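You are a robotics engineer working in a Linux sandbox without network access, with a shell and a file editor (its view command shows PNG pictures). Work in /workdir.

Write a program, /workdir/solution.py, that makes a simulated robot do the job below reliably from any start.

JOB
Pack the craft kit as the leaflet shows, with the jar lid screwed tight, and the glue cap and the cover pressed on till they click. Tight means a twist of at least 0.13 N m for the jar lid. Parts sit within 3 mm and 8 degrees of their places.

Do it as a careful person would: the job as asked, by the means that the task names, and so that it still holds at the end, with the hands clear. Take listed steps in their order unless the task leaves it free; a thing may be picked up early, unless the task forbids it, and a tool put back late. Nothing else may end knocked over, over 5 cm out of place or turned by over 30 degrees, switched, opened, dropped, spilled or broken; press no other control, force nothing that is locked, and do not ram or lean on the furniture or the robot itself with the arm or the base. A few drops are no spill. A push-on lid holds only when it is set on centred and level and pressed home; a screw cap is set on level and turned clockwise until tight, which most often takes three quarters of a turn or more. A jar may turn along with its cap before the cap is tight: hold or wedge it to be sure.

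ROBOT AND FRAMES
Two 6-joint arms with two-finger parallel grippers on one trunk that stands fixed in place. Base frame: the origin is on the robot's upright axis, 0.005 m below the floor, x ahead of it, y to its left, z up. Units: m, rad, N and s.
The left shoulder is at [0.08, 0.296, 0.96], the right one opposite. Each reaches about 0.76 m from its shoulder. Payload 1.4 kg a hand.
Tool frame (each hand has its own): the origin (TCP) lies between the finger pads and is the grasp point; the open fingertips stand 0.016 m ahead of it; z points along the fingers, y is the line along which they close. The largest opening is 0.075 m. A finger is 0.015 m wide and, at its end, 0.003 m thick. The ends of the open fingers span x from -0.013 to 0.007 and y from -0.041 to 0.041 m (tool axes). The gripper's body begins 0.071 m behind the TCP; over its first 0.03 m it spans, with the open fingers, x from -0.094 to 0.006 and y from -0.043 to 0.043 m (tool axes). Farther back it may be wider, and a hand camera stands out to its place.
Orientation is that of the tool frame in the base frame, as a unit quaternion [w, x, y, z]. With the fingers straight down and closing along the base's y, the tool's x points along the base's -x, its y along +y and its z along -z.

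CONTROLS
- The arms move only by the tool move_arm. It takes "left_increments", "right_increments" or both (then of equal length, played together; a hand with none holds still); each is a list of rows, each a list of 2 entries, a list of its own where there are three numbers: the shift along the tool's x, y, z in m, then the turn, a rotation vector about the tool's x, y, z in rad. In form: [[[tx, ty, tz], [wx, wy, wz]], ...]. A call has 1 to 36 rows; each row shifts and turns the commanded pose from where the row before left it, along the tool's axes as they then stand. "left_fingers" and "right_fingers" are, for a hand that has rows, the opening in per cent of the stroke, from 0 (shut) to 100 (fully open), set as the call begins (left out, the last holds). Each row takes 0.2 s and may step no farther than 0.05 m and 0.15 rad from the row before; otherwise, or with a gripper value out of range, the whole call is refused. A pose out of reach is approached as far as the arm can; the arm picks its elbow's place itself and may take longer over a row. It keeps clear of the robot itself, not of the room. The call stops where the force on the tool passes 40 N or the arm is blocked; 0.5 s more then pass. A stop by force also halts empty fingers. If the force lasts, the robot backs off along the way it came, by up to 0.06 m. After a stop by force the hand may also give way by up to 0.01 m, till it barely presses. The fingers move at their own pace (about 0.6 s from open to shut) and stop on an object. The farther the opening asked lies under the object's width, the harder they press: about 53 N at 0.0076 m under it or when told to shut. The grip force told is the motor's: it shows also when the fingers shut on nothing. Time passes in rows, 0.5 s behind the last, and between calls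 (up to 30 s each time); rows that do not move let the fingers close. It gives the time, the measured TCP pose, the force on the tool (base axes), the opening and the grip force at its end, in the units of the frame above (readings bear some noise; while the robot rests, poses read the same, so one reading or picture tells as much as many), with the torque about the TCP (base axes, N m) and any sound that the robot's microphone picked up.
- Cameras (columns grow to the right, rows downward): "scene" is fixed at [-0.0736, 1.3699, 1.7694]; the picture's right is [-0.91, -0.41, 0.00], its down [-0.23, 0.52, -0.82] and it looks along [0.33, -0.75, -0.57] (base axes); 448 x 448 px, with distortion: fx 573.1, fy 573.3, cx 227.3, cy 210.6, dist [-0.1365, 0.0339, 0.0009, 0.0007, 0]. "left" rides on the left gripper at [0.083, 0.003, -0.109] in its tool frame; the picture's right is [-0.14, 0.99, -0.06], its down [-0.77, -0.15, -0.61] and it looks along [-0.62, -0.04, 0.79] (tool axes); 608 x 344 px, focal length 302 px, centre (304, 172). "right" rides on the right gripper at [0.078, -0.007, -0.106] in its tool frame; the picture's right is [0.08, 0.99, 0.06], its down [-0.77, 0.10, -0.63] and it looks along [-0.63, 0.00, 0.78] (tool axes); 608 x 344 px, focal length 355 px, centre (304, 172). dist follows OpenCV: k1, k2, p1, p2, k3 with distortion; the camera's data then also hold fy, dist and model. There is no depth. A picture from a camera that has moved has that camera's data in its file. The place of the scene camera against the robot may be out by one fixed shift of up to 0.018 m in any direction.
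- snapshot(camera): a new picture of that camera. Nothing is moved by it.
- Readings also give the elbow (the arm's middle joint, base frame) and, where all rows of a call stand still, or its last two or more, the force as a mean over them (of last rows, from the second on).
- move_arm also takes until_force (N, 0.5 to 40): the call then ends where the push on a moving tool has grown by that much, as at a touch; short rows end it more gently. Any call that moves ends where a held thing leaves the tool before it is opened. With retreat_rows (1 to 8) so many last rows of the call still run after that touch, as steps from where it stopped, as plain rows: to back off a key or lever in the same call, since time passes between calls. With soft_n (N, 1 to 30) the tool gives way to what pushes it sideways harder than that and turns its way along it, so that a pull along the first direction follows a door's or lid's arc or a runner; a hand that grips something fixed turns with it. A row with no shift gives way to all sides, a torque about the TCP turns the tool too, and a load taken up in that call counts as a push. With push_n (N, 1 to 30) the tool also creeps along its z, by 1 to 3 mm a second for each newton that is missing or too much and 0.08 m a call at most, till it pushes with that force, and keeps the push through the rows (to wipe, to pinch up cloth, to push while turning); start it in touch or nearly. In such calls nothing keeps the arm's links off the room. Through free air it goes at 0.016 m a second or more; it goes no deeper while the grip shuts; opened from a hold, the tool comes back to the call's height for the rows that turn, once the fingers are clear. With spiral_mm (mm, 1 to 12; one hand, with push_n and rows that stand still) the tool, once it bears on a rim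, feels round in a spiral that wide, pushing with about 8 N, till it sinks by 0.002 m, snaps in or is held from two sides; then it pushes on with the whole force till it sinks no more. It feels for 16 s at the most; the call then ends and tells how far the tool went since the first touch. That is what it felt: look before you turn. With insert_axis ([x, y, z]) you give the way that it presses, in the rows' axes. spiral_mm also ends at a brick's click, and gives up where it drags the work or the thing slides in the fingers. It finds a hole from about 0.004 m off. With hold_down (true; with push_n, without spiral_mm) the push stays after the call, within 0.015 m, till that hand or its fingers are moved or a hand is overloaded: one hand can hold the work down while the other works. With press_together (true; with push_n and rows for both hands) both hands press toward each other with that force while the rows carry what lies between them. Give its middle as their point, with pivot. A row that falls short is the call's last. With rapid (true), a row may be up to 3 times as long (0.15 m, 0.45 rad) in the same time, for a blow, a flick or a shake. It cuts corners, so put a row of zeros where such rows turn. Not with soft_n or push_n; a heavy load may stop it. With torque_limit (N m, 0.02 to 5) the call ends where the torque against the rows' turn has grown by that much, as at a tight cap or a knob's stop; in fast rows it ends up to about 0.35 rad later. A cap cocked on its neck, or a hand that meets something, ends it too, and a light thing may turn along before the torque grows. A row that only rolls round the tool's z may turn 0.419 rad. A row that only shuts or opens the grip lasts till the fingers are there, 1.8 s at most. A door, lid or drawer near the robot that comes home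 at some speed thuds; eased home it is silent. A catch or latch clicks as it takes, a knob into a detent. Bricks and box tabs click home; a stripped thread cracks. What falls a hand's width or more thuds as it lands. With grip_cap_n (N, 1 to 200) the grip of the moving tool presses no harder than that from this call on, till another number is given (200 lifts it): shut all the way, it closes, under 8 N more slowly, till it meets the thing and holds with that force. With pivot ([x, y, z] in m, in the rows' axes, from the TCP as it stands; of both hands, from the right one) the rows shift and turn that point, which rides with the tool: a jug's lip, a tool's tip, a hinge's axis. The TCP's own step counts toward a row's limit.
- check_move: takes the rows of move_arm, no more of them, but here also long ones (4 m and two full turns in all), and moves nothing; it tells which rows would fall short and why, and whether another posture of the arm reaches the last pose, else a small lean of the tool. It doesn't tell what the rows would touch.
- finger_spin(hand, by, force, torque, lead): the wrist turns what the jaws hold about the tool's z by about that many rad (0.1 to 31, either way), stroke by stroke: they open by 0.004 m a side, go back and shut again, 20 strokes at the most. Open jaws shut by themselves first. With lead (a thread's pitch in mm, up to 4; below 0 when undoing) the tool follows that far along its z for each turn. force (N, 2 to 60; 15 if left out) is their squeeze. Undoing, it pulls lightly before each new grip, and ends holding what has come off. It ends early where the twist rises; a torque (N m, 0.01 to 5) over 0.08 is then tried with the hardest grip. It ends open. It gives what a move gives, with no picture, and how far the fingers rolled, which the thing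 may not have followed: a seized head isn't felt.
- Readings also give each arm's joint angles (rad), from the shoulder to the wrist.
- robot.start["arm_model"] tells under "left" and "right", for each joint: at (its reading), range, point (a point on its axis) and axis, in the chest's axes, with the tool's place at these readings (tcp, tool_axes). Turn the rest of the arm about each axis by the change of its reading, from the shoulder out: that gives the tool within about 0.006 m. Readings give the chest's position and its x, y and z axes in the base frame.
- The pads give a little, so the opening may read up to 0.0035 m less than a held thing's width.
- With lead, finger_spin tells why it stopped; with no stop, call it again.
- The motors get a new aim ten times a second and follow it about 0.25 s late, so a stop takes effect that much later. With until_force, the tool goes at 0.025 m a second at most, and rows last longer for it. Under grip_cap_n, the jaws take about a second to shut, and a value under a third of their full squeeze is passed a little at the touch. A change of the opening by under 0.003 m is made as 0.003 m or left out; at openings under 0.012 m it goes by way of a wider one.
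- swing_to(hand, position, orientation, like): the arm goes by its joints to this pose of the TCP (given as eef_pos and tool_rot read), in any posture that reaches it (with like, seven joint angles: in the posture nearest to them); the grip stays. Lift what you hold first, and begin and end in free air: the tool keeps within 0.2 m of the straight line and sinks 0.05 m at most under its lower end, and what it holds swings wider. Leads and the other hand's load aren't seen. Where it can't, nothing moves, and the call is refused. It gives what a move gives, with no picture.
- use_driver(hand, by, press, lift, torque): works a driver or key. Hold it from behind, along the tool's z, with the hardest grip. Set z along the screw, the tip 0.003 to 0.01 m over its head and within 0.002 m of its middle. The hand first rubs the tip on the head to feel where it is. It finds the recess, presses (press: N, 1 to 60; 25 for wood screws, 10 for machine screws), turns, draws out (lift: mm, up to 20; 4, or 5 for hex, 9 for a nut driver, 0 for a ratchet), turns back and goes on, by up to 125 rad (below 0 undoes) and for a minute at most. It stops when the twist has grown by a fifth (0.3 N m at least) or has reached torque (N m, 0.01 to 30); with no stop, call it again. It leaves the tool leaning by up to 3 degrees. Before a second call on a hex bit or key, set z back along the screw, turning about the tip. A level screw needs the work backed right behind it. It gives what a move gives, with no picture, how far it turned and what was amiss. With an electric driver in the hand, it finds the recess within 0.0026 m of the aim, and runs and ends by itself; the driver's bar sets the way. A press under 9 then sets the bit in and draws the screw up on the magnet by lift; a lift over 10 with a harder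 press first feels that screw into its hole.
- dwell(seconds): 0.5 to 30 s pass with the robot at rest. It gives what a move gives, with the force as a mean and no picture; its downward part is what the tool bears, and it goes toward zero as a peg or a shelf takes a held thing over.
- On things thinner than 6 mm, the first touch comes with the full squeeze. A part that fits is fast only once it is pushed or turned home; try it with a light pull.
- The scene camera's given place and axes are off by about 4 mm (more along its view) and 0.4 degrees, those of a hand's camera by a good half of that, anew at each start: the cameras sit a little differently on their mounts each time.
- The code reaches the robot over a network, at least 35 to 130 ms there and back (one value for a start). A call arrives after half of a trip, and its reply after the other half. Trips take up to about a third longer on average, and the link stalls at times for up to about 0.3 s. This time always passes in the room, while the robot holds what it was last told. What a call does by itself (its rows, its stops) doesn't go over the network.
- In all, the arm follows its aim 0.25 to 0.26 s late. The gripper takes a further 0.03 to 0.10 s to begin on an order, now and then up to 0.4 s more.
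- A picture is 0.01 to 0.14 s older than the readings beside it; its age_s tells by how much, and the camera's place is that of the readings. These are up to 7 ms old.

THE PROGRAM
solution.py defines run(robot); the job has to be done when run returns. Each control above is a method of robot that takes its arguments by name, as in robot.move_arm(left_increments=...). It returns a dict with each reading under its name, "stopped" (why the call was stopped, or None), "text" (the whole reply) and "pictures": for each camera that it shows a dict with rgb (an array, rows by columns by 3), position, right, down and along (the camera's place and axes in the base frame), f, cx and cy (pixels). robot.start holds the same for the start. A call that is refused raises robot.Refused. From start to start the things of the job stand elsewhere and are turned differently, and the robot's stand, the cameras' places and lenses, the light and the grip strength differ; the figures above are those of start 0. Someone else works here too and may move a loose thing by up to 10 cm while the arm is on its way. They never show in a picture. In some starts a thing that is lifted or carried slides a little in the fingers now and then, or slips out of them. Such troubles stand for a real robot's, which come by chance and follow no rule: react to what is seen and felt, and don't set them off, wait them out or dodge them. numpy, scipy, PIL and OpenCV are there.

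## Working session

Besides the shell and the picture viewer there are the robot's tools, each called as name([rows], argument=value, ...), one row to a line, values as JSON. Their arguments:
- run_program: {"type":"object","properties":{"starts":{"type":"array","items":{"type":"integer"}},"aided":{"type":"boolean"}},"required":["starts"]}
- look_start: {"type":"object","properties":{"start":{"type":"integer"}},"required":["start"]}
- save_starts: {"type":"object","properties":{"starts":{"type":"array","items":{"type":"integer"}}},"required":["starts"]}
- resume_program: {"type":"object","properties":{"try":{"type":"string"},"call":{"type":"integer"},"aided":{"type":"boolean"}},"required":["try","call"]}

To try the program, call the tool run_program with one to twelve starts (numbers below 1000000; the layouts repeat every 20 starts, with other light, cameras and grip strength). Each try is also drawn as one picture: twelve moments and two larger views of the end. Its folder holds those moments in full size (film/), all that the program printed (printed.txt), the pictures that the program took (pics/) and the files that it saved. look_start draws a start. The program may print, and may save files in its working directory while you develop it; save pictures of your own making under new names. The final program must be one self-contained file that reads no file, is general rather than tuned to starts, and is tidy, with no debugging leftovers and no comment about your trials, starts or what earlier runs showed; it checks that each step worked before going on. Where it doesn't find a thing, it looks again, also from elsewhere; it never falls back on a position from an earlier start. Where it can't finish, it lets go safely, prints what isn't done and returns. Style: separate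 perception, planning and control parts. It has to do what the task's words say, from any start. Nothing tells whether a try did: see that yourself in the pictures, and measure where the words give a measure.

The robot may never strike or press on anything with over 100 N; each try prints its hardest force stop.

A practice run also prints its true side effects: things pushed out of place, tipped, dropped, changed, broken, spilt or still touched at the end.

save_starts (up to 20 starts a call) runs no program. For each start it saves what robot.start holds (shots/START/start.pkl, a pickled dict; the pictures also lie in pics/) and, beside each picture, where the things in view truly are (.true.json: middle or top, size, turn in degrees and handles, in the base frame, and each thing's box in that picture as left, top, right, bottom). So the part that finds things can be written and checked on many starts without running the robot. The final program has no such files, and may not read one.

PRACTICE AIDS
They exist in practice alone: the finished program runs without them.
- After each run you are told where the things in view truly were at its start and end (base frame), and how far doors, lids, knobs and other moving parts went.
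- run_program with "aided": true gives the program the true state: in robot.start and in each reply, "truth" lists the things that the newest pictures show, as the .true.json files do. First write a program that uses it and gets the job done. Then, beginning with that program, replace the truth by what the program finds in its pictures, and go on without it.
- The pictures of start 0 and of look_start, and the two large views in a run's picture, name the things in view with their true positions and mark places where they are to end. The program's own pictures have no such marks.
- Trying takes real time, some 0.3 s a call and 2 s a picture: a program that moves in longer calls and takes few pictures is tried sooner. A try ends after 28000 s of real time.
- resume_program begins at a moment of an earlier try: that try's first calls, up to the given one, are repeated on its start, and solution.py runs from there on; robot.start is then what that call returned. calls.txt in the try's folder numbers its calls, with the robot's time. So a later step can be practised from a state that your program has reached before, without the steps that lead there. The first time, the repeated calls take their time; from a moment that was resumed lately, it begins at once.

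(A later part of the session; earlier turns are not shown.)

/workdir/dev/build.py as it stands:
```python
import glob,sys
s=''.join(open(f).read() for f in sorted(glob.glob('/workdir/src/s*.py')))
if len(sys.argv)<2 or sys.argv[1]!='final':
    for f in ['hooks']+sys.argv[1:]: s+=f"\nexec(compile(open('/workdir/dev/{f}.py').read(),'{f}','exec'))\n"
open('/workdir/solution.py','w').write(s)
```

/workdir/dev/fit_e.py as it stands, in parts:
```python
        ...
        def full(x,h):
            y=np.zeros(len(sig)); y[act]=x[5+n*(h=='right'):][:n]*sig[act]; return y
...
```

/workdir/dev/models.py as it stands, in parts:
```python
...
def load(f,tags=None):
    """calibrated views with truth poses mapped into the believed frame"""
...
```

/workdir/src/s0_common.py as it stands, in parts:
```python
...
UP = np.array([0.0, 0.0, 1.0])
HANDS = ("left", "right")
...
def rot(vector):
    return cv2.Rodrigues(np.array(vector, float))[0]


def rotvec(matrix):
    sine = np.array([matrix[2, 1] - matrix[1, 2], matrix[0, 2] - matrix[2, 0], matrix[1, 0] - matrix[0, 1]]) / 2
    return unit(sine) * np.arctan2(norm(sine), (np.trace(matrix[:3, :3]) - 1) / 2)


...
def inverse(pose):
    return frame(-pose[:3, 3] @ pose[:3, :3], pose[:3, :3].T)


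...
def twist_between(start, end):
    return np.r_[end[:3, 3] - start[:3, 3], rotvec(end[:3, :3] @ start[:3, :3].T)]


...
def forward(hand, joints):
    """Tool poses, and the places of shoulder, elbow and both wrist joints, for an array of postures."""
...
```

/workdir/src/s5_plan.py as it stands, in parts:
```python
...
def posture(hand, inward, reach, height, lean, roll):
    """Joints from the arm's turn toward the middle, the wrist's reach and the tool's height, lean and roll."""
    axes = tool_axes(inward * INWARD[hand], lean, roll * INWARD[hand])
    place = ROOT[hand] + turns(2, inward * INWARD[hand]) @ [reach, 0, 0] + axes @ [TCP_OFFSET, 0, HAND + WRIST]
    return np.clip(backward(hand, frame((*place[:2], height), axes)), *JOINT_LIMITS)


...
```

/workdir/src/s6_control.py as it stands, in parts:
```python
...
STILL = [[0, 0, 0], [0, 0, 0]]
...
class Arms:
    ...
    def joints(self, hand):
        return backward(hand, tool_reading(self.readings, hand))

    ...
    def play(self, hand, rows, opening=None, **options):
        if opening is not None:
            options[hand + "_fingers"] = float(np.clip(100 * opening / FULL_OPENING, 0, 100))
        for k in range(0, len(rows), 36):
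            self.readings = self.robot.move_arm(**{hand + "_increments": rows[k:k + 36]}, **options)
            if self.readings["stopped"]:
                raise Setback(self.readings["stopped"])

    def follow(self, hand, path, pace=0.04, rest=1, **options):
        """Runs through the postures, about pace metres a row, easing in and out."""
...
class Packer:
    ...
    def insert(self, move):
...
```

```bash
cd /workdir; cat dev/models.py; ls runs/011_start106 | head -80; grep -n "MOVE" runs/011_start106/log.txt; tail -n 75 runs/011_start106/log.txt | cut -c1-200
```

```text
# parametric shapes for bundle fitting (dev only)
import glob
for f_ in sorted(glob.glob('/workdir/src/s*.py')): exec(compile(open(f_).read(),f_,'exec'))
import pickle,glob
def base_shape_g(g):
    s=Shape((240,150,12.5),41,3.0).block((240,g['H'],g['rl']),0,g['zl']).block((g['dw'],g['dh'],g['rd']),g['zl'],g['zd'])
    rim=g['zd']-g['ch']
    for i in range(4):
        at=(g['s0']+i*g['sp'],g['sy']); s.pocket((g['sw'],g['sl'],0),g['zf'],rim,at).loops((g['kw'],g['kl'],0),g['zf'],at=at)
    s.pocket((g['qw'],g['qw'],0),g['zf'],rim,(g['qx'],g['qy']))
    for k in 'jb': s.pocket(disc(g[k+'r']),g['zf'],rim,(g[k+'x'],g[k+'y']))
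    for k in 'ph':
        at=(g[k+'x'],g[k+'y']); r=g[k+'r']; s.cone(r,g['zd'],r,g[k+'z'],at).loops(disc(r),g['zd'],g[k+'z'],at=at)
    return s
GB=dict(H=150,rl=12.5,zl=4.5,dw=226.4,dh=136.2,rd=6.5,zd=17,zf=10,s0=-92,sp=33,sy=-26,sw=16.6,sl=67.6,kw=12.2,kl=56.4,ch=1.2,qx=45,qy=-40,qw=31.6,jx=-22,jy=40,jr=18.8,bx=-85,by=40,br=13.8,px=40,py=41,pr=3.8,pz=40,hx=84,hy=-1,hr=11.3,hz=28.2)
def finger_shape(g,o):
    s=Shape(2,2,0,0,1,1.0)
    for sy in(-1,1):
        s.lines(*[(x,sy*(o*500+y),z) for x,y,z in[(g['ax'],0,-10),(g['bx'],0,g['tz']),(g['cx'],0,g['tz']),(g['cx'],g['dy'],g['tz']),(g['cx'],g['ey'],-12)]])
    return s
GF=dict(ax=-26.8,bx=-6.6,cx=5.3,dy=2.7,ey=7.8,tz=16)
def draw(v,shape,size,pose,im=None,k=2,col=(0,0,255),mask=None):
    if im is None: im=cv2.resize(v.image[:,:,::-1],None,fx=k,fy=k,interpolation=cv2.INTER_CUBIC).clip(0,255).astype(np.uint8)
    P=shape.edges(apply(inverse(pose),v.camera[:3,3])/size)[:,:3]; U=v.pixels(apply(pose,P*size))
    for u in U[v.within(U,v.free if mask is None else mask)]: cv2.circle(im,tuple(np.round(((u+.5)*k-.5)*16).astype(int)),10,col,-1,cv2.LINE_AA,4)
    return im
def load(f,tags=None):
    """calibrated views with truth poses mapped into the believed frame"""
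    S=pickle.load(open(f,'rb')); C=Calibration(); C.state,C.mounts=pickle.load(open('/workdir/dev/calib.pkl','rb'))[f]; V=[]
    t=[t for s in S for t in s['truth'] if t['name']=='kit base'][0]; G=C.base@inverse(upright(*t['centre'][:2],t['foot_top_z'][0],np.radians(t['yaw'])))
    for s in S:
        if s['cam']=='scene' or (tags and s['tag'] not in tags): continue
        v=C.place(View(s['pic'],s['st'],s['cam'])); v.tag=s['tag']
        v.truth=[(t['name'],G@upright(*t['centre'][:2],t['foot_top_z'][0],np.radians(t.get('yaw') or 0))) for t in s['truth']]
        for n,p in v.truth: p[2,3]=C.table
        V.append(v)
    return C,V
TN={'stamp block':STAMP,'yarn spool':SPOOL,'sticker roll':ROLL,'glue bottle':BOTTLE,'glitter jar':JAR,'bottle cap':CAP,'jar lid':LID,'kit cover':COVER,'kit base':BASE,'chalk pastel':CHALKS[0]}
calls.txt
film
film.png
fits.pkl
log.txt
pics
printed.txt
solution.py
state_34.pkl
state_53.pkl
state_63.pkl
v001.pkl
v002.pkl
v003.pkl
v004.pkl
v005.pkl
v006.pkl
v007.pkl
v008.pkl
v009.pkl
v010.pkl
v011.pkl
v012.pkl
v013.pkl
v014.pkl
v015.pkl
v016.pkl
v017.pkl
v018.pkl
v019.pkl
v020.pkl
v021.pkl
v022.pkl
v023.pkl
v024.pkl
v025.pkl
v026.pkl
v027.pkl
v028.pkl
v029.pkl
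v030.pkl
v031.pkl
v032.pkl
v033.pkl
v034.pkl
v035.pkl
v036.pkl
v037.pkl
v038.pkl
v039.pkl
v040.pkl
v041.pkl
36:MOVE @34 pink chalk relay right lean0 w66 cost1.3 [278.  -68.9] [275. 100.] cpu42
66:MOVE @53 base relay right lean0 w22.6 cost0.0 [486.3  25.6] [367.3 -34.3] cpu43
88:MOVE @63 orange chalk seat left lean0 w15 cost0.1 [513.2 195.3] [393.4  48.9] cpu44
  #94 move l n2 t172.5 [400.8  35.5 789.9] F [ 0.1 -0.6  0.4] Mz 0.03 o 0.0136  
  #95 move l n2 t173.5 [399.8  35.1 788. ] F [-3.9  2.7  1.1] Mz -0.02 o 0.0136  
  #96 pic 33
    fit 33 base q0.70 c1.00 sh0.62 n832 [-0.4  0.5 -0.   0.   0.1  0.1]
    fit 33 orange chalk q0.82 c0.03 sh0.43 n100 [-0.   0.1  0.1  0.1 -0.1  0. ]
 gauge [-0.5 -0.4  9.3  0.3 -0.1 -0.1]
  #97 move l n7 t175.8 [400.5  35.1 781.4] F [-1.3  0.7  5.8] Mz -0.02 o 0.0136  
  #98 pic 34
    fit 34 base q0.71 c1.00 sh0.57 n753 [ 0.5  0.1 -0.5 -0.1  0.   0.1]
    fit 34 orange chalk q0.78 c0.03 sh0.43 n100 [-1.4  0.9  2.2  0.5  1.5  0.1]
 gauge [-1.9  0.8  5.4  0.9  1.5 -0.1]
  #99 move l n5 t177.8 [400.5  35.4 786.4] F [ 3.2 -3.1 -1.8] Mz -0.01 o 0.0136  
  #100 pic 35
    fit 35 base q0.69 c1.00 sh0.61 n810 [ 0.   0.3  1.1 -0.1  0.1 -0. ]
    fit 35 orange chalk q0.83 c0.03 sh0.42 n100 [ 1.3 -0.9 -2.1 -0.6 -1.3 -0.1]
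 gauge [-0.5 -0.2  6.9  0.3  0.2 -0.1]
  #101 move l n2 t179.1 [399.9  35.9 789.3] F [-0.4  1.3 -1.5] Mz 0.0 o 0.0136  
  #102 move l n2 t180.2 [401.3  35.3 789.9] F [ 3.9 -3.2 -0.3] Mz 0.01 o 0.0136  
  #103 move l n2 t181.2 [401.   35.4 790.1] F [-1.2  0.8 -1.2] Mz 0.03 o 0.0136  
  #104 move l n2 t182.2 [401.3  35.8 789.9] F [-0.5  1.   0.3] Mz -0.02 o 0.0136  
  #105 pic 36
    fit 36 base q0.69 c1.00 sh0.64 n849 [0.7 0.8 0.2 0.  0.1 0.1]
    fit 36 orange chalk q0.81 c0.04 sh0.43 n100 [-0.   0.   0.1  0.2 -0.1 -0.1]
 gauge [-0.2 -0.6 11.   0.  -0.   0. ]
  #106 move l n7 t184.5 [401.1  36.  781.4] F [-0.9 -0.3  5.4] Mz -0.01 o 0.0136  
  #107 pic 37
    fit 37 base q0.69 c1.00 sh0.57 n760 [ 0.6  0.3 -0.5 -0.1  0.   0.1]
    fit 37 orange chalk q0.78 c0.03 sh0.43 n100 [-1.5  1.   2.3  0.6  1.7  0.2]
 gauge [-2.   1.1  5.7  0.7  1.7  0.3]
  #108 move l n5 t186.4 [401.6  36.  786.8] F [-0.4 -0.2 -2. ] Mz 0.0 o 0.0136  
  #109 pic 38
    fit 38 base q0.70 c1.00 sh0.62 n823 [0.2 0.3 0.8 0.  0.1 0.1]
    fit 38 orange chalk q0.83 c0.03 sh0.42 n100 [ 1.6 -1.1 -2.4 -0.8 -1.7 -0.1]
 gauge [ 0.2 -0.3  7.2 -0.2  0.   0.2]
  #110 move l n2 t187.9 [401.   36.2 789.1] F [ 4. -3. -1.] Mz -0.03 o 0.0136  
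  #111 move l n2 t188.9 [402.4  35.4 792. ] F [-3.7  3.1  0.3] Mz 0.01 o 0.0136  
  #112 move l n2 t189.9 [400.9  37.4 788.2] F [-3.   2.6  0.1] Mz -0.02 o 0.0136  
  #113 move l n2 t190.9 [400.5  36.6 788.2] F [ 4.2 -4.3 -2.1] Mz -0.02 o 0.0136  
  #114 pic 39
    fit 39 base q0.69 c1.00 sh0.62 n820 [-0.3 -0.9  0.7 -0.  -0.  -0.2]
    fit 39 orange chalk q0.83 c0.03 sh0.43 n100 [ 0.1 -0.1 -0.3  0.1 -0.1  0. ]
 gauge [-0.8  1.5  8.5  0.1  0.2  0.2]
  #115 move l n2 t192.2 [401.6  35.2 789.7] F [-2.2  2.5  0.1] Mz 0.0 o 0.0136  
  #116 move l n2 t193.3 [401.5  35.  789.6] F [-1.3  0.4 -0.3] Mz 0.01 o 0.0136  
  #117 move l n2 t194.3 [401.   35.3 789.2] F [ 1.6 -1.2 -0.7] Mz -0.01 o 0.0136  
  #118 move l n2 t195.3 [401.2  35.7 787.4] F [ 4.1 -2.  -0.8] Mz -0.03 o 0.0136  
  #119 pic 40
    fit 40 base q0.69 c1.00 sh0.62 n820 [-0.6 -0.7  0.3 -0.  -0.  -0.2]
    fit 40 orange chalk q0.82 c0.02 sh0.43 n100 [-0.   0.   0.1  0.   0.  -0.1]
 gauge [ 0.3  0.6  8.   0.2 -0.2  0.1]
  #120 move l n7 t197.7 [401.5  35.3 783.1] F [-0.9  0.   1.7] Mz 0.04 o 0.0136  
  #121 pic 41
    fit 41 base q0.69 c1.00 sh0.59 n791 [ 0.1 -0.7 -0.7  0.1  0.  -0.3]
    fit 41 orange chalk q0.81 c0.03 sh0.43 n100 [ 0.2 -0.1 -0.3 -0.2 -0.4  0. ]
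 gauge [ 0.1  0.3  4.4 -0.1 -0.7  0.3]
  #122 move l n5 t199.6 [401.3  34.9 789.9] F [ 2.5 -0.2 -2.1] Mz 0.01 o 0.0136  
SETBACK the orange chalk doesn't go in
CRASH Traceback (most recent call last):
  File "hooks", line 63, in run
  File "hooks", line 60, in MAIN
  File "solution.py", line 1513, in pack
    self.attempt(self.planner.toward_seat(part))
    ~~~~~~~~~~~~^^^^^^^^^^^^^^^^^^^^^^^^^^^^^^^^
  File "solution.py", line 1518, in attempt
    self.execute(move)
    ~~~~~~~~~~~~^^^^^^
  File "hooks", line 26, in f
  File "solution.py", line 1483, in execute
    self.insert(move)
    ~~~~~~~~~~~^^^^^^
  File "solution.py", line 1473, in insert
    raise Setback(f"the {part.name} doesn't go in")
<run_path>.Setback: the orange chalk doesn't go in

END ['orange chalk', 'yellow chalk', 'grey chalk', 'pink chalk', 'stamp', 'spool', 'sticker roll', 'glue bottle', 'glitter jar', 'glue cap', 'jar lid', 'cover'] cpu48
```

```bash
cd /workdir/dev && cat > /tmp/a.py <<'E'
import pickle,numpy as np
np.set_printoptions(suppress=True,precision=1)
s=pickle.load(open('/workdir/runs/011_start106/v034.pkl','rb'))
for t in s['truth']: print({k:v for k,v in t.items() if k not in('box',)})
for i in range(24,42):
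    s=pickle.load(open(f'/workdir/runs/011_start106/v{i:03d}.pkl','rb'))
    b=[t for t in s['truth'] if t['name']=='kit base']
    if not b: continue
    b=b[0]; a=np.radians(b['yaw']); R=np.array([[np.cos(a),np.sin(a),0],[-np.sin(a),np.cos(a),0],[0,0,1]])
    for t in s['truth']:
        if 'chalk' in t['name']:
            d=R@(np.array(t['centre'])-b['centre'])*1000
            if abs(d[0])<120 and abs(d[1])<70: print(i,d[:2],(np.array(t['foot_top_z'])-b['foot_top_z'][0])*1000,t['yaw']-b['yaw'],b['size'])
E
python /tmp/a.py
```

```text
{'name': 'kit base', 'centre': [0.377, -0.037, 0.767], 'size': [0.223, 0.14, 0.038], 'yaw': -124.0, 'tilt': 0, 'foot_top_z': [0.748, 0.786]}
{'name': 'chalk pastel', 'centre': [0.404, 0.047, 0.766], 'size': [0.014, 0.061, 0.014], 'yaw': 57.0, 'tilt': 1, 'foot_top_z': [0.759, 0.774]}
{'name': 'chalk pastel', 'centre': [0.388, 0.413, 0.755], 'size': [0.014, 0.061, 0.014], 'yaw': -123.0, 'tilt': 0, 'foot_top_z': [0.748, 0.762]}
{'name': 'chalk pastel', 'centre': [0.361, 0.239, 0.755], 'size': [0.014, 0.061, 0.014], 'yaw': 172.0, 'tilt': 0, 'foot_top_z': [0.748, 0.762]}
{'name': 'chalk pastel', 'centre': [0.283, 0.1, 0.755], 'size': [0.014, 0.061, 0.014], 'yaw': -143.0, 'tilt': 0, 'foot_top_z': [0.748, 0.762]}
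{'name': 'glue bottle', 'centre': [0.362, -0.269, 0.776], 'size': [0.024, 0.024, 0.056], 'yaw': 129.0, 'tilt': 0, 'foot_top_z': [0.748, 0.804]}
{'name': 'glitter jar', 'centre': [0.347, 0.14, 0.768], 'size': [0.034, 0.034, 0.04], 'yaw': -109.0, 'tilt': 0, 'foot_top_z': [0.748, 0.788]}
{'name': 'yarn spool', 'centre': [0.608, 0.163, 0.768], 'size': [0.032, 0.032, 0.039], 'yaw': 56.0, 'tilt': 0, 'foot_top_z': [0.748, 0.787]}
{'name': 'sticker roll', 'centre': [0.406, -0.213, 0.757], 'size': [0.039, 0.039, 0.019], 'yaw': -19.0, 'tilt': 0, 'foot_top_z': [0.748, 0.767]}
{'name': 'stamp block', 'centre': [0.591, 0.311, 0.761], 'size': [0.028, 0.028, 0.025], 'yaw': -56.0, 'tilt': 0, 'foot_top_z': [0.748, 0.773]}
{'name': 'bottle cap', 'centre': [0.46, 0.188, 0.757], 'size': [0.016, 0.016, 0.019], 'yaw': -178.0, 'tilt': 0, 'foot_top_z': [0.748, 0.767]}
{'name': 'jar lid', 'centre': [0.267, 0.385, 0.753], 'size': [0.034, 0.034, 0.01], 'yaw': 83.0, 'tilt': 0, 'foot_top_z': [0.748, 0.758]}
{'name': 'kit cover', 'centre': [0.564, -0.295, 0.795], 'size': [0.218, 0.134, 0.095], 'yaw': 141.0, 'tilt': 0, 'foot_top_z': [0.748, 0.843]}
{'name': 'leaflet', 'centre': [0.747, 0.161, 0.88], 'size': [0.419, 0.192, 0.265], 'yaw': -86.0, 'tilt': 0, 'foot_top_z': [0.748, 1.013]}
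28 [-85.6 -25.1] [40. 56.] 180.0 [0.223, 0.14, 0.038]
29 [-86.7 -23.5] [16. 30.] 181.0 [0.223, 0.14, 0.038]
30 [-85.3 -23.8] [17. 32.] 180.0 [0.223, 0.14, 0.038]
31 [-84.5 -23.2] [ 9. 30.] 180.0 [0.223, 0.14, 0.038]
32 [-85.3 -23.8] [13. 33.] 181.0 [0.223, 0.14, 0.038]
33 [-84.7 -24.6] [17. 32.] 181.0 [0.223, 0.14, 0.038]
34 [-84.7 -24.6] [11. 26.] 181.0 [0.223, 0.14, 0.038]
35 [-84.7 -24.6] [15. 29.] 181.0 [0.223, 0.14, 0.038]
36 [-84.5 -23.2] [19. 33.] 181.0 [0.223, 0.14, 0.038]
37 [-84.7 -24.6] [11. 25.] 181.0 [0.223, 0.14, 0.038]
38 [-85.3 -23.8] [15. 30.] 181.0 [0.223, 0.14, 0.038]
39 [-86.4 -25.7] [17. 31.] 181.0 [0.223, 0.14, 0.038]
40 [-86.1 -24.3] [16. 30.] 181.0 [0.223, 0.14, 0.038]
41 [-85.3 -23.8] [12. 27.] 181.0 [0.223, 0.14, 0.038]
```

```bash
cd /workdir && cat > dev/x_play.py <<'E'
def MAIN(P):
    A=P.arms; out=[]
    for st in [(0.3,0.30,0.86,0,0.5),(0.7,0.44,0.86,0.3,-0.8)]:
        for h in HANDS:
            if h=='right' and st[0]>0.5: st=(0.0,0.42,0.92,0.1,0)
            A.follow(h,[A.joints(h),posture(h,st[0],st[1],0.93,*st[3:])],rest=2,opening=0.02)
        aim={h:A.joints(h) for h in HANDS}
        w=np.array([1,1,1,3,3,3])*0.002
        for d in [1]*10+[-1]*16+[1]*12+[-6,6,-3,3,0,0,-10,10]:
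            kw={}
            for h in HANDS:
                new=aim[h]+d*w*[1,1,-1,1,1,1]; s=inverse(forward(h,aim[h])[0])@forward(h,new)[0]; aim[h]=new
                kw[h+'_increments']=[[s[:3,3].tolist(),rotvec(s).tolist()],STILL]
            A.readings=r=P.robot.move_arm(**kw)
            out.append({h:dict(aim=aim[h],q=A.joints(h),ja=r[h+'_joint angles'],F=r[h+'_wrist_force'],M=r[h+'_moment']) for h in HANDS})
    pickle.dump(out,open('play.pkl','wb')); print(r['text'])
E
python dev/build.py x_play
```

```text
(no output)
```

run_program(starts=[106,102,103])

```text
start 106: the program ran to its end; ended at 105 s after 96 calls; force stops 0; side effects: none; picture: runs/012_start106/film.png
truly, at the start (base frame, m): kit base middle [0.497, 0.026, 0.767], turned -136.0 degrees; chalk pastel middle [0.522, 0.196, 0.755], turned 6.0 degrees; chalk pastel middle [0.388, 0.413, 0.755], turned -123.0 degrees; chalk pastel middle [0.361, 0.239, 0.755], turned 172.0 degrees; chalk pastel middle [0.287, -0.067, 0.755], turned -83.0 degrees; glue bottle middle [0.362, -0.269, 0.776], turned 129.0 degrees; glitter jar middle [0.347, 0.14, 0.768], turned -109.0 degrees; yarn spool middle [0.608, 0.163, 0.768], turned 56.0 degrees; sticker roll middle [0.406, -0.213, 0.757], turned -19.0 degrees; stamp block middle [0.591, 0.311, 0.761], turned -56.0 degrees; bottle cap middle [0.46, 0.188, 0.757], turned -178.0 degrees; jar lid middle [0.267, 0.385, 0.753], turned 83.0 degrees; kit cover middle [0.564, -0.295, 0.795], turned 141.0 degrees
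truly, at the end (base frame, m): kit base middle [0.497, 0.026, 0.767], turned -136.0 degrees; chalk pastel middle [0.522, 0.196, 0.755], turned 6.0 degrees; chalk pastel middle [0.388, 0.413, 0.755], turned -123.0 degrees; chalk pastel middle [0.361, 0.239, 0.755], turned 172.0 degrees; chalk pastel middle [0.287, -0.067, 0.755], turned -83.0 degrees; glitter jar middle [0.347, 0.14, 0.768], turned -109.0 degrees; yarn spool middle [0.608, 0.163, 0.768], turned 56.0 degrees; sticker roll middle [0.406, -0.213, 0.757], turned -19.0 degrees; stamp block middle [0.591, 0.311, 0.761], turned -56.0 degrees; bottle cap middle [0.46, 0.188, 0.757], turned -178.0 degrees; jar lid middle [0.267, 0.385, 0.753], turned 83.0 degrees; kit cover middle [0.564, -0.295, 0.795], turned 141.0 degrees; leaflet middle [0.747, 0.161, 0.88], turned -86.0 degrees
time: 105.4
left_eef_pos: [0.4521, 0.0255, 0.9285]
left_tool_rot: [0.132, 0.681, 0.72, 0.027]
left_wrist_force: [0.3, -1.5, 1.1]
left_moment: [-0.04, -0.02, 0.02]
left_opening: 0.0206
left_gripper_force: 0.1
left_joint angles: [0.691, 0.705, 0.0, 1.084, 1.087, 1.606, -0.829]
left_elbow: [0.2071, 0.1782, 1.1611]
right_eef_pos: [0.4519, -0.2885, 0.9281]
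right_tool_rot: [0.03, 0.013, 0.999, 0.017]
right_wrist_force: [-6.2, 0.1, -1.6]
right_moment: [0.03, -0.02, 0.04]
right_opening: 0.02
right_gripper_force: 0.0
right_joint angles: [0.012, 0.6, 0.0, 1.239, 1.243, 1.539, 0.038]
right_elbow: [0.2288, -0.2982, 1.1781]
left joints allow a turn about the tool's z of: [1.222, -2.967]
right joints allow a turn about the tool's z of: [2.094, -2.094]
chest position: [-0.0001, -0.0001, 0.96]
chest axes: [[1.0, 0.0, 0.0], [0.0, 1.0, 0.0], [0.0, 0.0, 1.0]]

start 102: the program ran to its end; ended at 109 s after 96 calls; force stops 0; side effects: none; picture: runs/012_start102/film.png
truly, at the start (base frame, m): kit base middle [0.583, -0.236, 0.753], turned -96.0 degrees; chalk pastel middle [0.593, 0.182, 0.741], turned 132.0 degrees; chalk pastel middle [0.376, -0.089, 0.741], turned 176.0 degrees; chalk pastel middle [0.589, 0.271, 0.741], turned -14.0 degrees; chalk pastel middle [0.503, -0.015, 0.741], turned -39.0 degrees; glue bottle middle [0.431, -0.175, 0.762], turned -92.0 degrees; glitter jar middle [0.491, 0.155, 0.754], turned 180.0 degrees; yarn spool middle [0.392, -0.269, 0.754], turned 132.0 degrees; sticker roll middle [0.714, -0.361, 0.743], turned -72.0 degrees; stamp block middle [0.472, 0.047, 0.746], turned 129.0 degrees; bottle cap middle [0.68, -0.081, 0.743], turned 85.0 degrees; jar lid middle [0.415, -0.388, 0.739], turned 176.0 degrees; kit cover middle [0.477, -0.506, 0.782], turned -12.0 degrees; venus ball middle [0.533, 0.451, 0.759], turned -104.0 degrees; neptune ball middle [0.509, 0.583, 0.762], turned -127.0 degrees; saturn ball middle [0.594, 0.457, 0.763], turned -97.0 degrees
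truly, at the end (base frame, m): kit base middle [0.583, -0.236, 0.753], turned -96.0 degrees; chalk pastel middle [0.593, 0.182, 0.741], turned 132.0 degrees; chalk pastel middle [0.376, -0.089, 0.741], turned 176.0 degrees; chalk pastel middle [0.589, 0.271, 0.741], turned -14.0 degrees; chalk pastel middle [0.503, -0.015, 0.741], turned -39.0 degrees; glue bottle middle [0.431, -0.175, 0.762], turned -92.0 degrees; glitter jar middle [0.491, 0.155, 0.754], turned 180.0 degrees; sticker roll middle [0.714, -0.361, 0.743], turned -72.0 degrees; stamp block middle [0.472, 0.047, 0.746], turned 129.0 degrees; bottle cap middle [0.68, -0.081, 0.743], turned 85.0 degrees; kit cover middle [0.477, -0.506, 0.782], turned -12.0 degrees; leaflet middle [0.86, -0.249, 0.858], turned -92.0 degrees
time: 108.5
left_eef_pos: [0.4511, 0.0244, 0.9265]
left_tool_rot: [0.13, 0.683, 0.719, 0.028]
left_wrist_force: [-4.5, 1.7, -0.8]
left_moment: [-0.07, -0.01, 0.0]
left_opening: 0.0196
left_gripper_force: 0.0
left_joint angles: [0.695, 0.707, 0.0, 1.089, 1.084, 1.609, -0.829]
left_elbow: [0.207, 0.177, 1.161]
right_eef_pos: [0.4543, -0.2889, 0.9287]
right_tool_rot: [0.032, 0.013, 0.999, 0.018]
right_wrist_force: [-0.5, -0.2, 0.5]
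right_moment: [-0.01, -0.03, 0.01]
right_opening: 0.0196
right_gripper_force: 0.1
right_joint angles: [0.01, 0.607, 0.0, 1.227, 1.243, 1.536, 0.035]
right_elbow: [0.2298, -0.298, 1.177]
left joints allow a turn about the tool's z of: [1.222, -2.967]
right joints allow a turn about the tool's z of: [2.094, -2.094]
chest position: [0.0001, -0.0, 0.9599]
chest axes: [[1.0, 0.0, 0.0], [0.0, 1.0, 0.0], [0.0, 0.0, 1.0]]

start 103: the program ran to its end; ended at 109 s after 96 calls; force stops 0; side effects: none; picture: runs/012_start103/film.png
truly, at the start (base frame, m): kit base middle [0.554, -0.046, 0.751], turned -105.0 degrees; chalk pastel middle [0.544, 0.186, 0.738], turned -51.0 degrees; chalk pastel middle [0.772, 0.232, 0.738], turned 174.0 degrees; chalk pastel middle [0.36, 0.039, 0.738], turned 139.0 degrees; chalk pastel middle [0.415, -0.063, 0.738], turned 1.0 degrees; glue bottle middle [0.466, 0.218, 0.76], turned 70.0 degrees; glitter jar middle [0.389, 0.314, 0.752], turned -26.0 degrees; yarn spool middle [0.455, 0.042, 0.751], turned -99.0 degrees; sticker roll middle [0.384, 0.173, 0.741], turned -115.0 degrees; stamp block middle [0.602, 0.125, 0.744], turned -82.0 degrees; bottle cap middle [0.413, -0.215, 0.741], turned 177.0 degrees; jar lid middle [0.572, 0.293, 0.736], turned 102.0 degrees; kit cover middle [0.548, -0.411, 0.779], turned -13.0 degrees; venus ball middle [0.492, 0.563, 0.757], turned -109.0 degrees; neptune ball middle [0.468, 0.659, 0.759], turned -66.0 degrees; saturn ball middle [0.553, 0.554, 0.761], turned -93.0 degrees
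truly, at the end (base frame, m): kit base middle [0.554, -0.046, 0.751], turned -105.0 degrees; chalk pastel middle [0.544, 0.186, 0.738], turned -51.0 degrees; chalk pastel middle [0.772, 0.232, 0.738], turned 174.0 degrees; chalk pastel middle [0.36, 0.039, 0.738], turned 139.0 degrees; chalk pastel middle [0.415, -0.063, 0.738], turned 1.0 degrees; glue bottle middle [0.466, 0.218, 0.76], turned 70.0 degrees; glitter jar middle [0.389, 0.314, 0.752], turned -26.0 degrees; yarn spool middle [0.455, 0.042, 0.751], turned -99.0 degrees; sticker roll middle [0.384, 0.173, 0.741], turned -115.0 degrees; stamp block middle [0.602, 0.125, 0.744], turned -82.0 degrees; bottle cap middle [0.413, -0.215, 0.741], turned 177.0 degrees; jar lid middle [0.572, 0.293, 0.736], turned 102.0 degrees; kit cover middle [0.548, -0.411, 0.779], turned -13.0 degrees; leaflet middle [0.849, -0.059, 0.869], turned -99.0 degrees
time: 109.4
left_eef_pos: [0.4513, 0.0263, 0.9296]
left_tool_rot: [0.131, 0.682, 0.719, 0.026]
left_wrist_force: [-4.6, 4.0, -1.1]
left_moment: [-0.05, 0.02, -0.02]
left_opening: 0.0198
left_gripper_force: 0.1
left_joint angles: [0.691, 0.696, 0.0, 1.093, 1.086, 1.606, -0.831]
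left_elbow: [0.206, 0.179, 1.1619]
right_eef_pos: [0.4477, -0.2874, 0.9294]
right_tool_rot: [0.031, 0.013, 0.999, 0.018]
right_wrist_force: [-4.0, -0.5, -0.2]
right_moment: [-0.04, -0.01, 0.03]
right_opening: 0.0198
right_gripper_force: 0.0
right_joint angles: [0.014, 0.581, 0.0, 1.265, 1.232, 1.538, 0.038]
right_elbow: [0.2249, -0.298, 1.1808]
left joints allow a turn about the tool's z of: [1.222, -2.967]
right joints allow a turn about the tool's z of: [2.094, -2.094]
chest position: [0.0, 0.0001, 0.9601]
chest axes: [[1.0, 0.0, 0.0], [0.0, 1.0, 0.0], [0.0, 0.0, 1.0]]
```

```bash
cd /workdir/dev && python -c "import matplotlib" ; cat > /tmp/a.py <<'E'
import pickle,numpy as np,cv2
np.set_printoptions(suppress=True,precision=1,linewidth=250)
im=np.full((4*200,6*250,3),255,np.uint8)
for c,s in zip([(255,0,0),(0,160,0),(0,0,255)],(106,102,103)):
    D=pickle.load(open(f'/workdir/runs/012_start{s}/play.pkl','rb'))
    for r,(k,h) in enumerate([(0,'left'),(0,'right'),(1,'left'),(1,'right')]):
        d=D[46*k:46*k+46]; a=np.array([x[h]['aim'] for x in d]); q=np.array([x[h]['q'] for x in d])
        for j in range(6):
            sc=5000/[1,1,1,3,3,3][j]
            for y,col in((a[:,j]-a[:,j].mean(),(0,0,0)),(q[:,j]-q[:,j].mean(),c)):
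                cv2.polylines(im,[np.c_[j*250+10+np.arange(46)*5,r*200+100-y*sc].astype(np.int32)],False,col,1,cv2.LINE_AA)
cv2.imwrite('/workdir/v/a.png',im)
E
python /tmp/a.py
```

```text
Traceback (most recent call last):
  File "<string>", line 1, in <module>
    import matplotlib
ModuleNotFoundError: No module named 'matplotlib'
```

View /workdir/v/a.png

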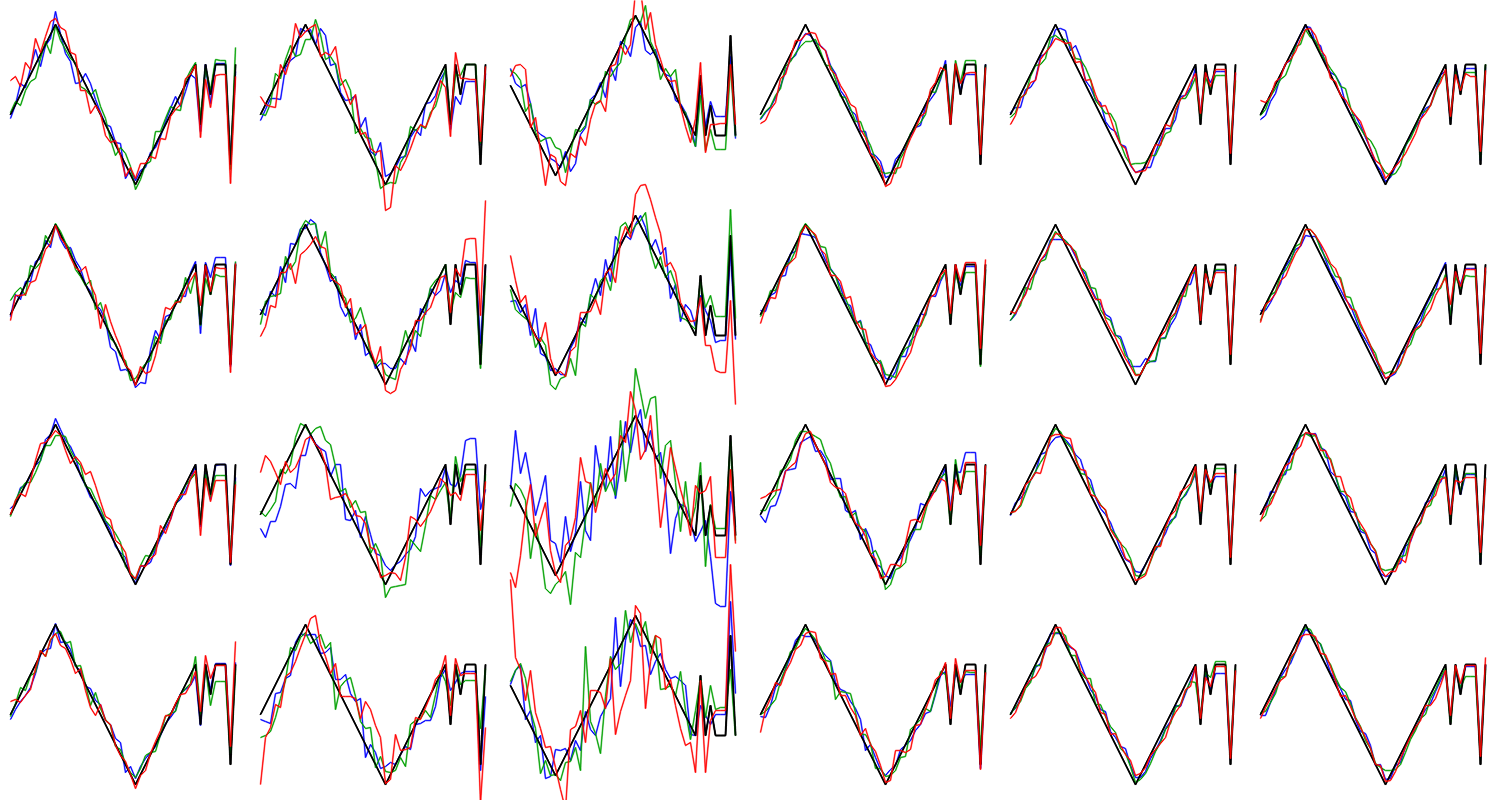

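```bash
cd /workdir/dev && cat > /tmp/a.py <<'E'
import sys; sys.path.insert(0,'/workdir/dev')
from models import *
np.set_printoptions(suppress=True,precision=2,linewidth=250)
im=np.full((4*200,6*250,3),255,np.uint8); E=[]
for c,s in zip([(255,0,0),(0,160,0),(0,0,255)],(106,102,103)):
    D=pickle.load(open(f'/workdir/runs/012_start{s}/play.pkl','rb'))
    for r,(k,h) in enumerate([(0,'left'),(0,'right'),(1,'left'),(1,'right')]):
        d=D[46*k:46*k+46]; e=np.array([twist_between(forward(h,x[h]['aim'])[0],forward(h,x[h]['q'])[0]) for x in d])*1000
        R=rot(UP*d[20][h]['q'][0]); e=np.c_[e[:,:3]@R,e[:,3:]@R]; e-=e.mean(0); F=np.array([x[h]['F'] for x in d])@R
        print(s,k,h,'std',e[:38].std(0),'dstd/1.41',np.diff(e[:38],axis=0).std(0)/1.41,'big',e[38:,:3].std(0),'F',F.mean(0),F.std(0),'corr',[round(np.corrcoef(e[:,i],F[:,i])[0,1],1).item() for i in range(3)])
        for j in range(6):
            cv2.line(im,(j*250,r*200+100),(j*250+240,r*200+100),(0,0,0))
            y=e[:,j]*30 if j<3 else F[:,j-3]*12
            cv2.polylines(im,[np.c_[j*250+10+np.arange(46)*5,r*200+100-y].astype(np.int32)],False,c,1,cv2.LINE_AA)
cv2.imwrite('/workdir/v/a.png',im)
E
python /tmp/a.py
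```

```text
106 0 left std [0.66 1.06 0.43 6.   5.   3.38] dstd/1.41 [0.29 0.38 0.27 3.34 2.41 1.83] big [0.58 0.83 0.51] F [-0.22 -0.03 -0.16] [2.08 0.69 0.72] corr [-0.4, 0.5, -0.1]
106 0 right std [0.79 1.02 0.38 5.82 4.5  3.54] dstd/1.41 [0.37 0.36 0.28 2.8  3.13 1.92] big [0.44 0.79 0.26] F [-0.29 -0.07 -0.18] [2.09 0.58 0.87] corr [-0.0, 0.4, -0.1]
106 1 left std [0.74 1.12 0.93 5.67 5.29 2.7 ] dstd/1.41 [0.47 0.36 0.72 2.2  2.71 2.98] big [0.88 1.09 1.19] F [-0.86 -0.05 -0.33] [3.67 0.52 1.11] corr [-0.6, 0.5, -0.1]
106 1 right std [0.71 1.19 0.65 4.55 5.11 2.96] dstd/1.41 [0.52 0.37 0.54 2.37 2.63 2.1 ] big [0.76 1.06 0.51] F [-0.57  0.08 -0.39] [3.1  0.62 1.04] corr [-0.2, 0.1, -0.1]
102 0 left std [0.7  1.26 0.55 6.51 4.53 4.24] dstd/1.41 [0.4  0.33 0.26 3.   2.52 1.9 ] big [0.34 1.16 0.28] F [-0.28 -0.07 -0.29] [2.11 0.58 0.76] corr [-0.2, 0.6, -0.1]
102 0 right std [0.65 1.12 0.35 5.65 4.64 4.69] dstd/1.41 [0.37 0.3  0.3  3.16 2.69 1.44] big [0.45 1.23 0.25] F [ 0.14 -0.18 -0.07] [2.02 0.52 0.78] corr [-0.3, 0.5, 0.2]
102 1 left std [0.64 1.34 0.91 6.2  4.89 3.37] dstd/1.41 [0.5  0.37 0.68 2.09 2.38 2.77] big [0.83 1.45 0.85] F [-0.13 -0.04 -0.23] [3.4  0.56 1.1 ] corr [-0.5, 0.4, -0.1]
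102 1 right std [0.59 1.08 0.71 4.93 4.86 3.59] dstd/1.41 [0.39 0.38 0.46 2.82 2.43 1.75] big [0.82 1.32 0.55] F [0.1  0.01 0.01] [3.45 0.56 0.85] corr [-0.6, 0.6, -0.4]
103 0 left std [0.62 0.99 0.67 5.82 4.46 4.04] dstd/1.41 [0.36 0.38 0.34 3.06 2.43 1.59] big [0.69 0.87 0.19] F [-0.01 -0.09 -0.09] [2.03 0.65 0.83] corr [-0.4, 0.5, -0.0]
103 0 right std [0.61 1.1  0.62 3.84 5.03 4.91] dstd/1.41 [0.36 0.36 0.29 1.82 2.88 1.5 ] big [0.89 1.09 0.43] F [-0.5  -0.26 -0.27] [2.23 0.61 0.89] corr [-0.4, 0.6, 0.1]
103 1 left std [0.94 1.45 0.96 6.04 4.42 3.52] dstd/1.41 [0.48 0.52 0.64 2.94 2.   2.46] big [0.91 1.66 1.5 ] F [ 0.31 -0.09 -0.15] [4.06 0.53 1.15] corr [-0.4, 0.5, -0.2]
103 1 right std [0.97 1.04 0.68 5.08 4.09 3.49] dstd/1.41 [0.53 0.42 0.53 2.61 1.9  2.27] big [1.17 1.17 0.66] F [-0.48  0.02 -0.22] [2.99 0.54 0.93] corr [-0.3, 0.3, -0.3]
```

View /workdir/v/a.png

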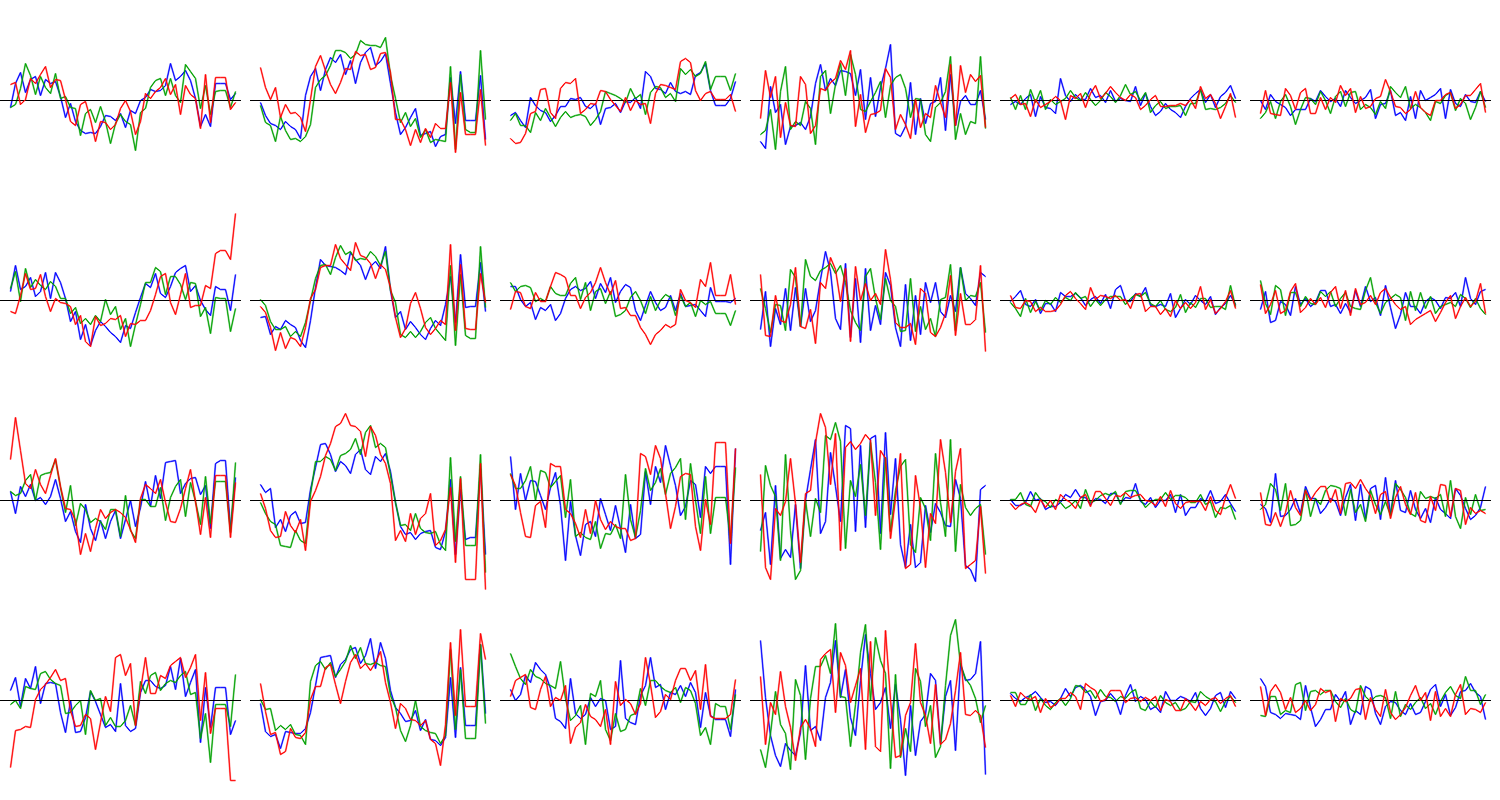

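```bash
cd /workdir/dev && cat > /tmp/a.py <<'E'
import sys; sys.path.insert(0,'/workdir/dev')
from models import *
from scipy.optimize import least_squares
np.set_printoptions(suppress=True,precision=2,linewidth=250)
def res(d,sets):
    out=[]
    for h,D in sets:
        a=np.array([x[h]['aim'] for x in D]); q=np.array([x[h]['q'] for x in D]); s=np.zeros(6); m=[]
        for i in range(len(a)):
            s=np.clip(s+a[i]-a[max(i-1,0)],-d/1000,d/1000); m.append(a[i]-s)
        e=np.array([twist_between(x,y) for x,y in zip(forward(h,np.array(m))[0],forward(h,q)[0])])[5:]*1000
        R=rot(UP*q[20,0]); e=np.c_[e[:,:3]@R,e[:,3:]@R*0.15]; out.append(e-e.mean(0))
    return np.vstack(out)
A=[]
for s in (106,102,103):
    D=pickle.load(open(f'/workdir/runs/012_start{s}/play.pkl','rb'))
    for h in HANDS:
        S=[(h,D[46*k:46*k+46]) for k in(0,1)]; A+=S
        r=least_squares(lambda d:res(d,S).ravel(),np.ones(6)*2,diff_step=0.05); print(s,h,r.x,res(r.x,S).std(0))
r=least_squares(lambda d:res(d,A).ravel(),np.ones(6)*2,diff_step=0.05); print(r.x,res(r.x,A).std(0),res(r.x*0,A).std(0))
E
python /tmp/a.py
```

```text
106 left [0.22 2.16 1.   3.62 5.4  3.08] [0.43 0.42 0.59 0.37 0.36 0.31]
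106 right [0.1  1.84 1.39 4.08 5.21 3.24] [0.45 0.4  0.48 0.38 0.36 0.28]
102 left [0.21 2.39 0.97 2.76 6.7  4.31] [0.46 0.44 0.6  0.43 0.33 0.3 ]
102 right [0.45 2.35 1.56 3.8  4.85 4.58] [0.45 0.34 0.44 0.41 0.38 0.24]
103 left [1.06 2.48 1.47 3.77 4.68 5.28] [0.5  0.7  0.67 0.38 0.37 0.3 ]
103 right [0.13 2.25 1.86 3.89 4.51 4.04] [0.89 0.57 0.61 0.33 0.35 0.31]
[0.36 2.26 1.41 3.75 5.17 4.08] [0.56 0.51 0.58 0.39 0.36 0.3 ] [0.77 1.22 0.71 0.84 0.73 0.58]
```

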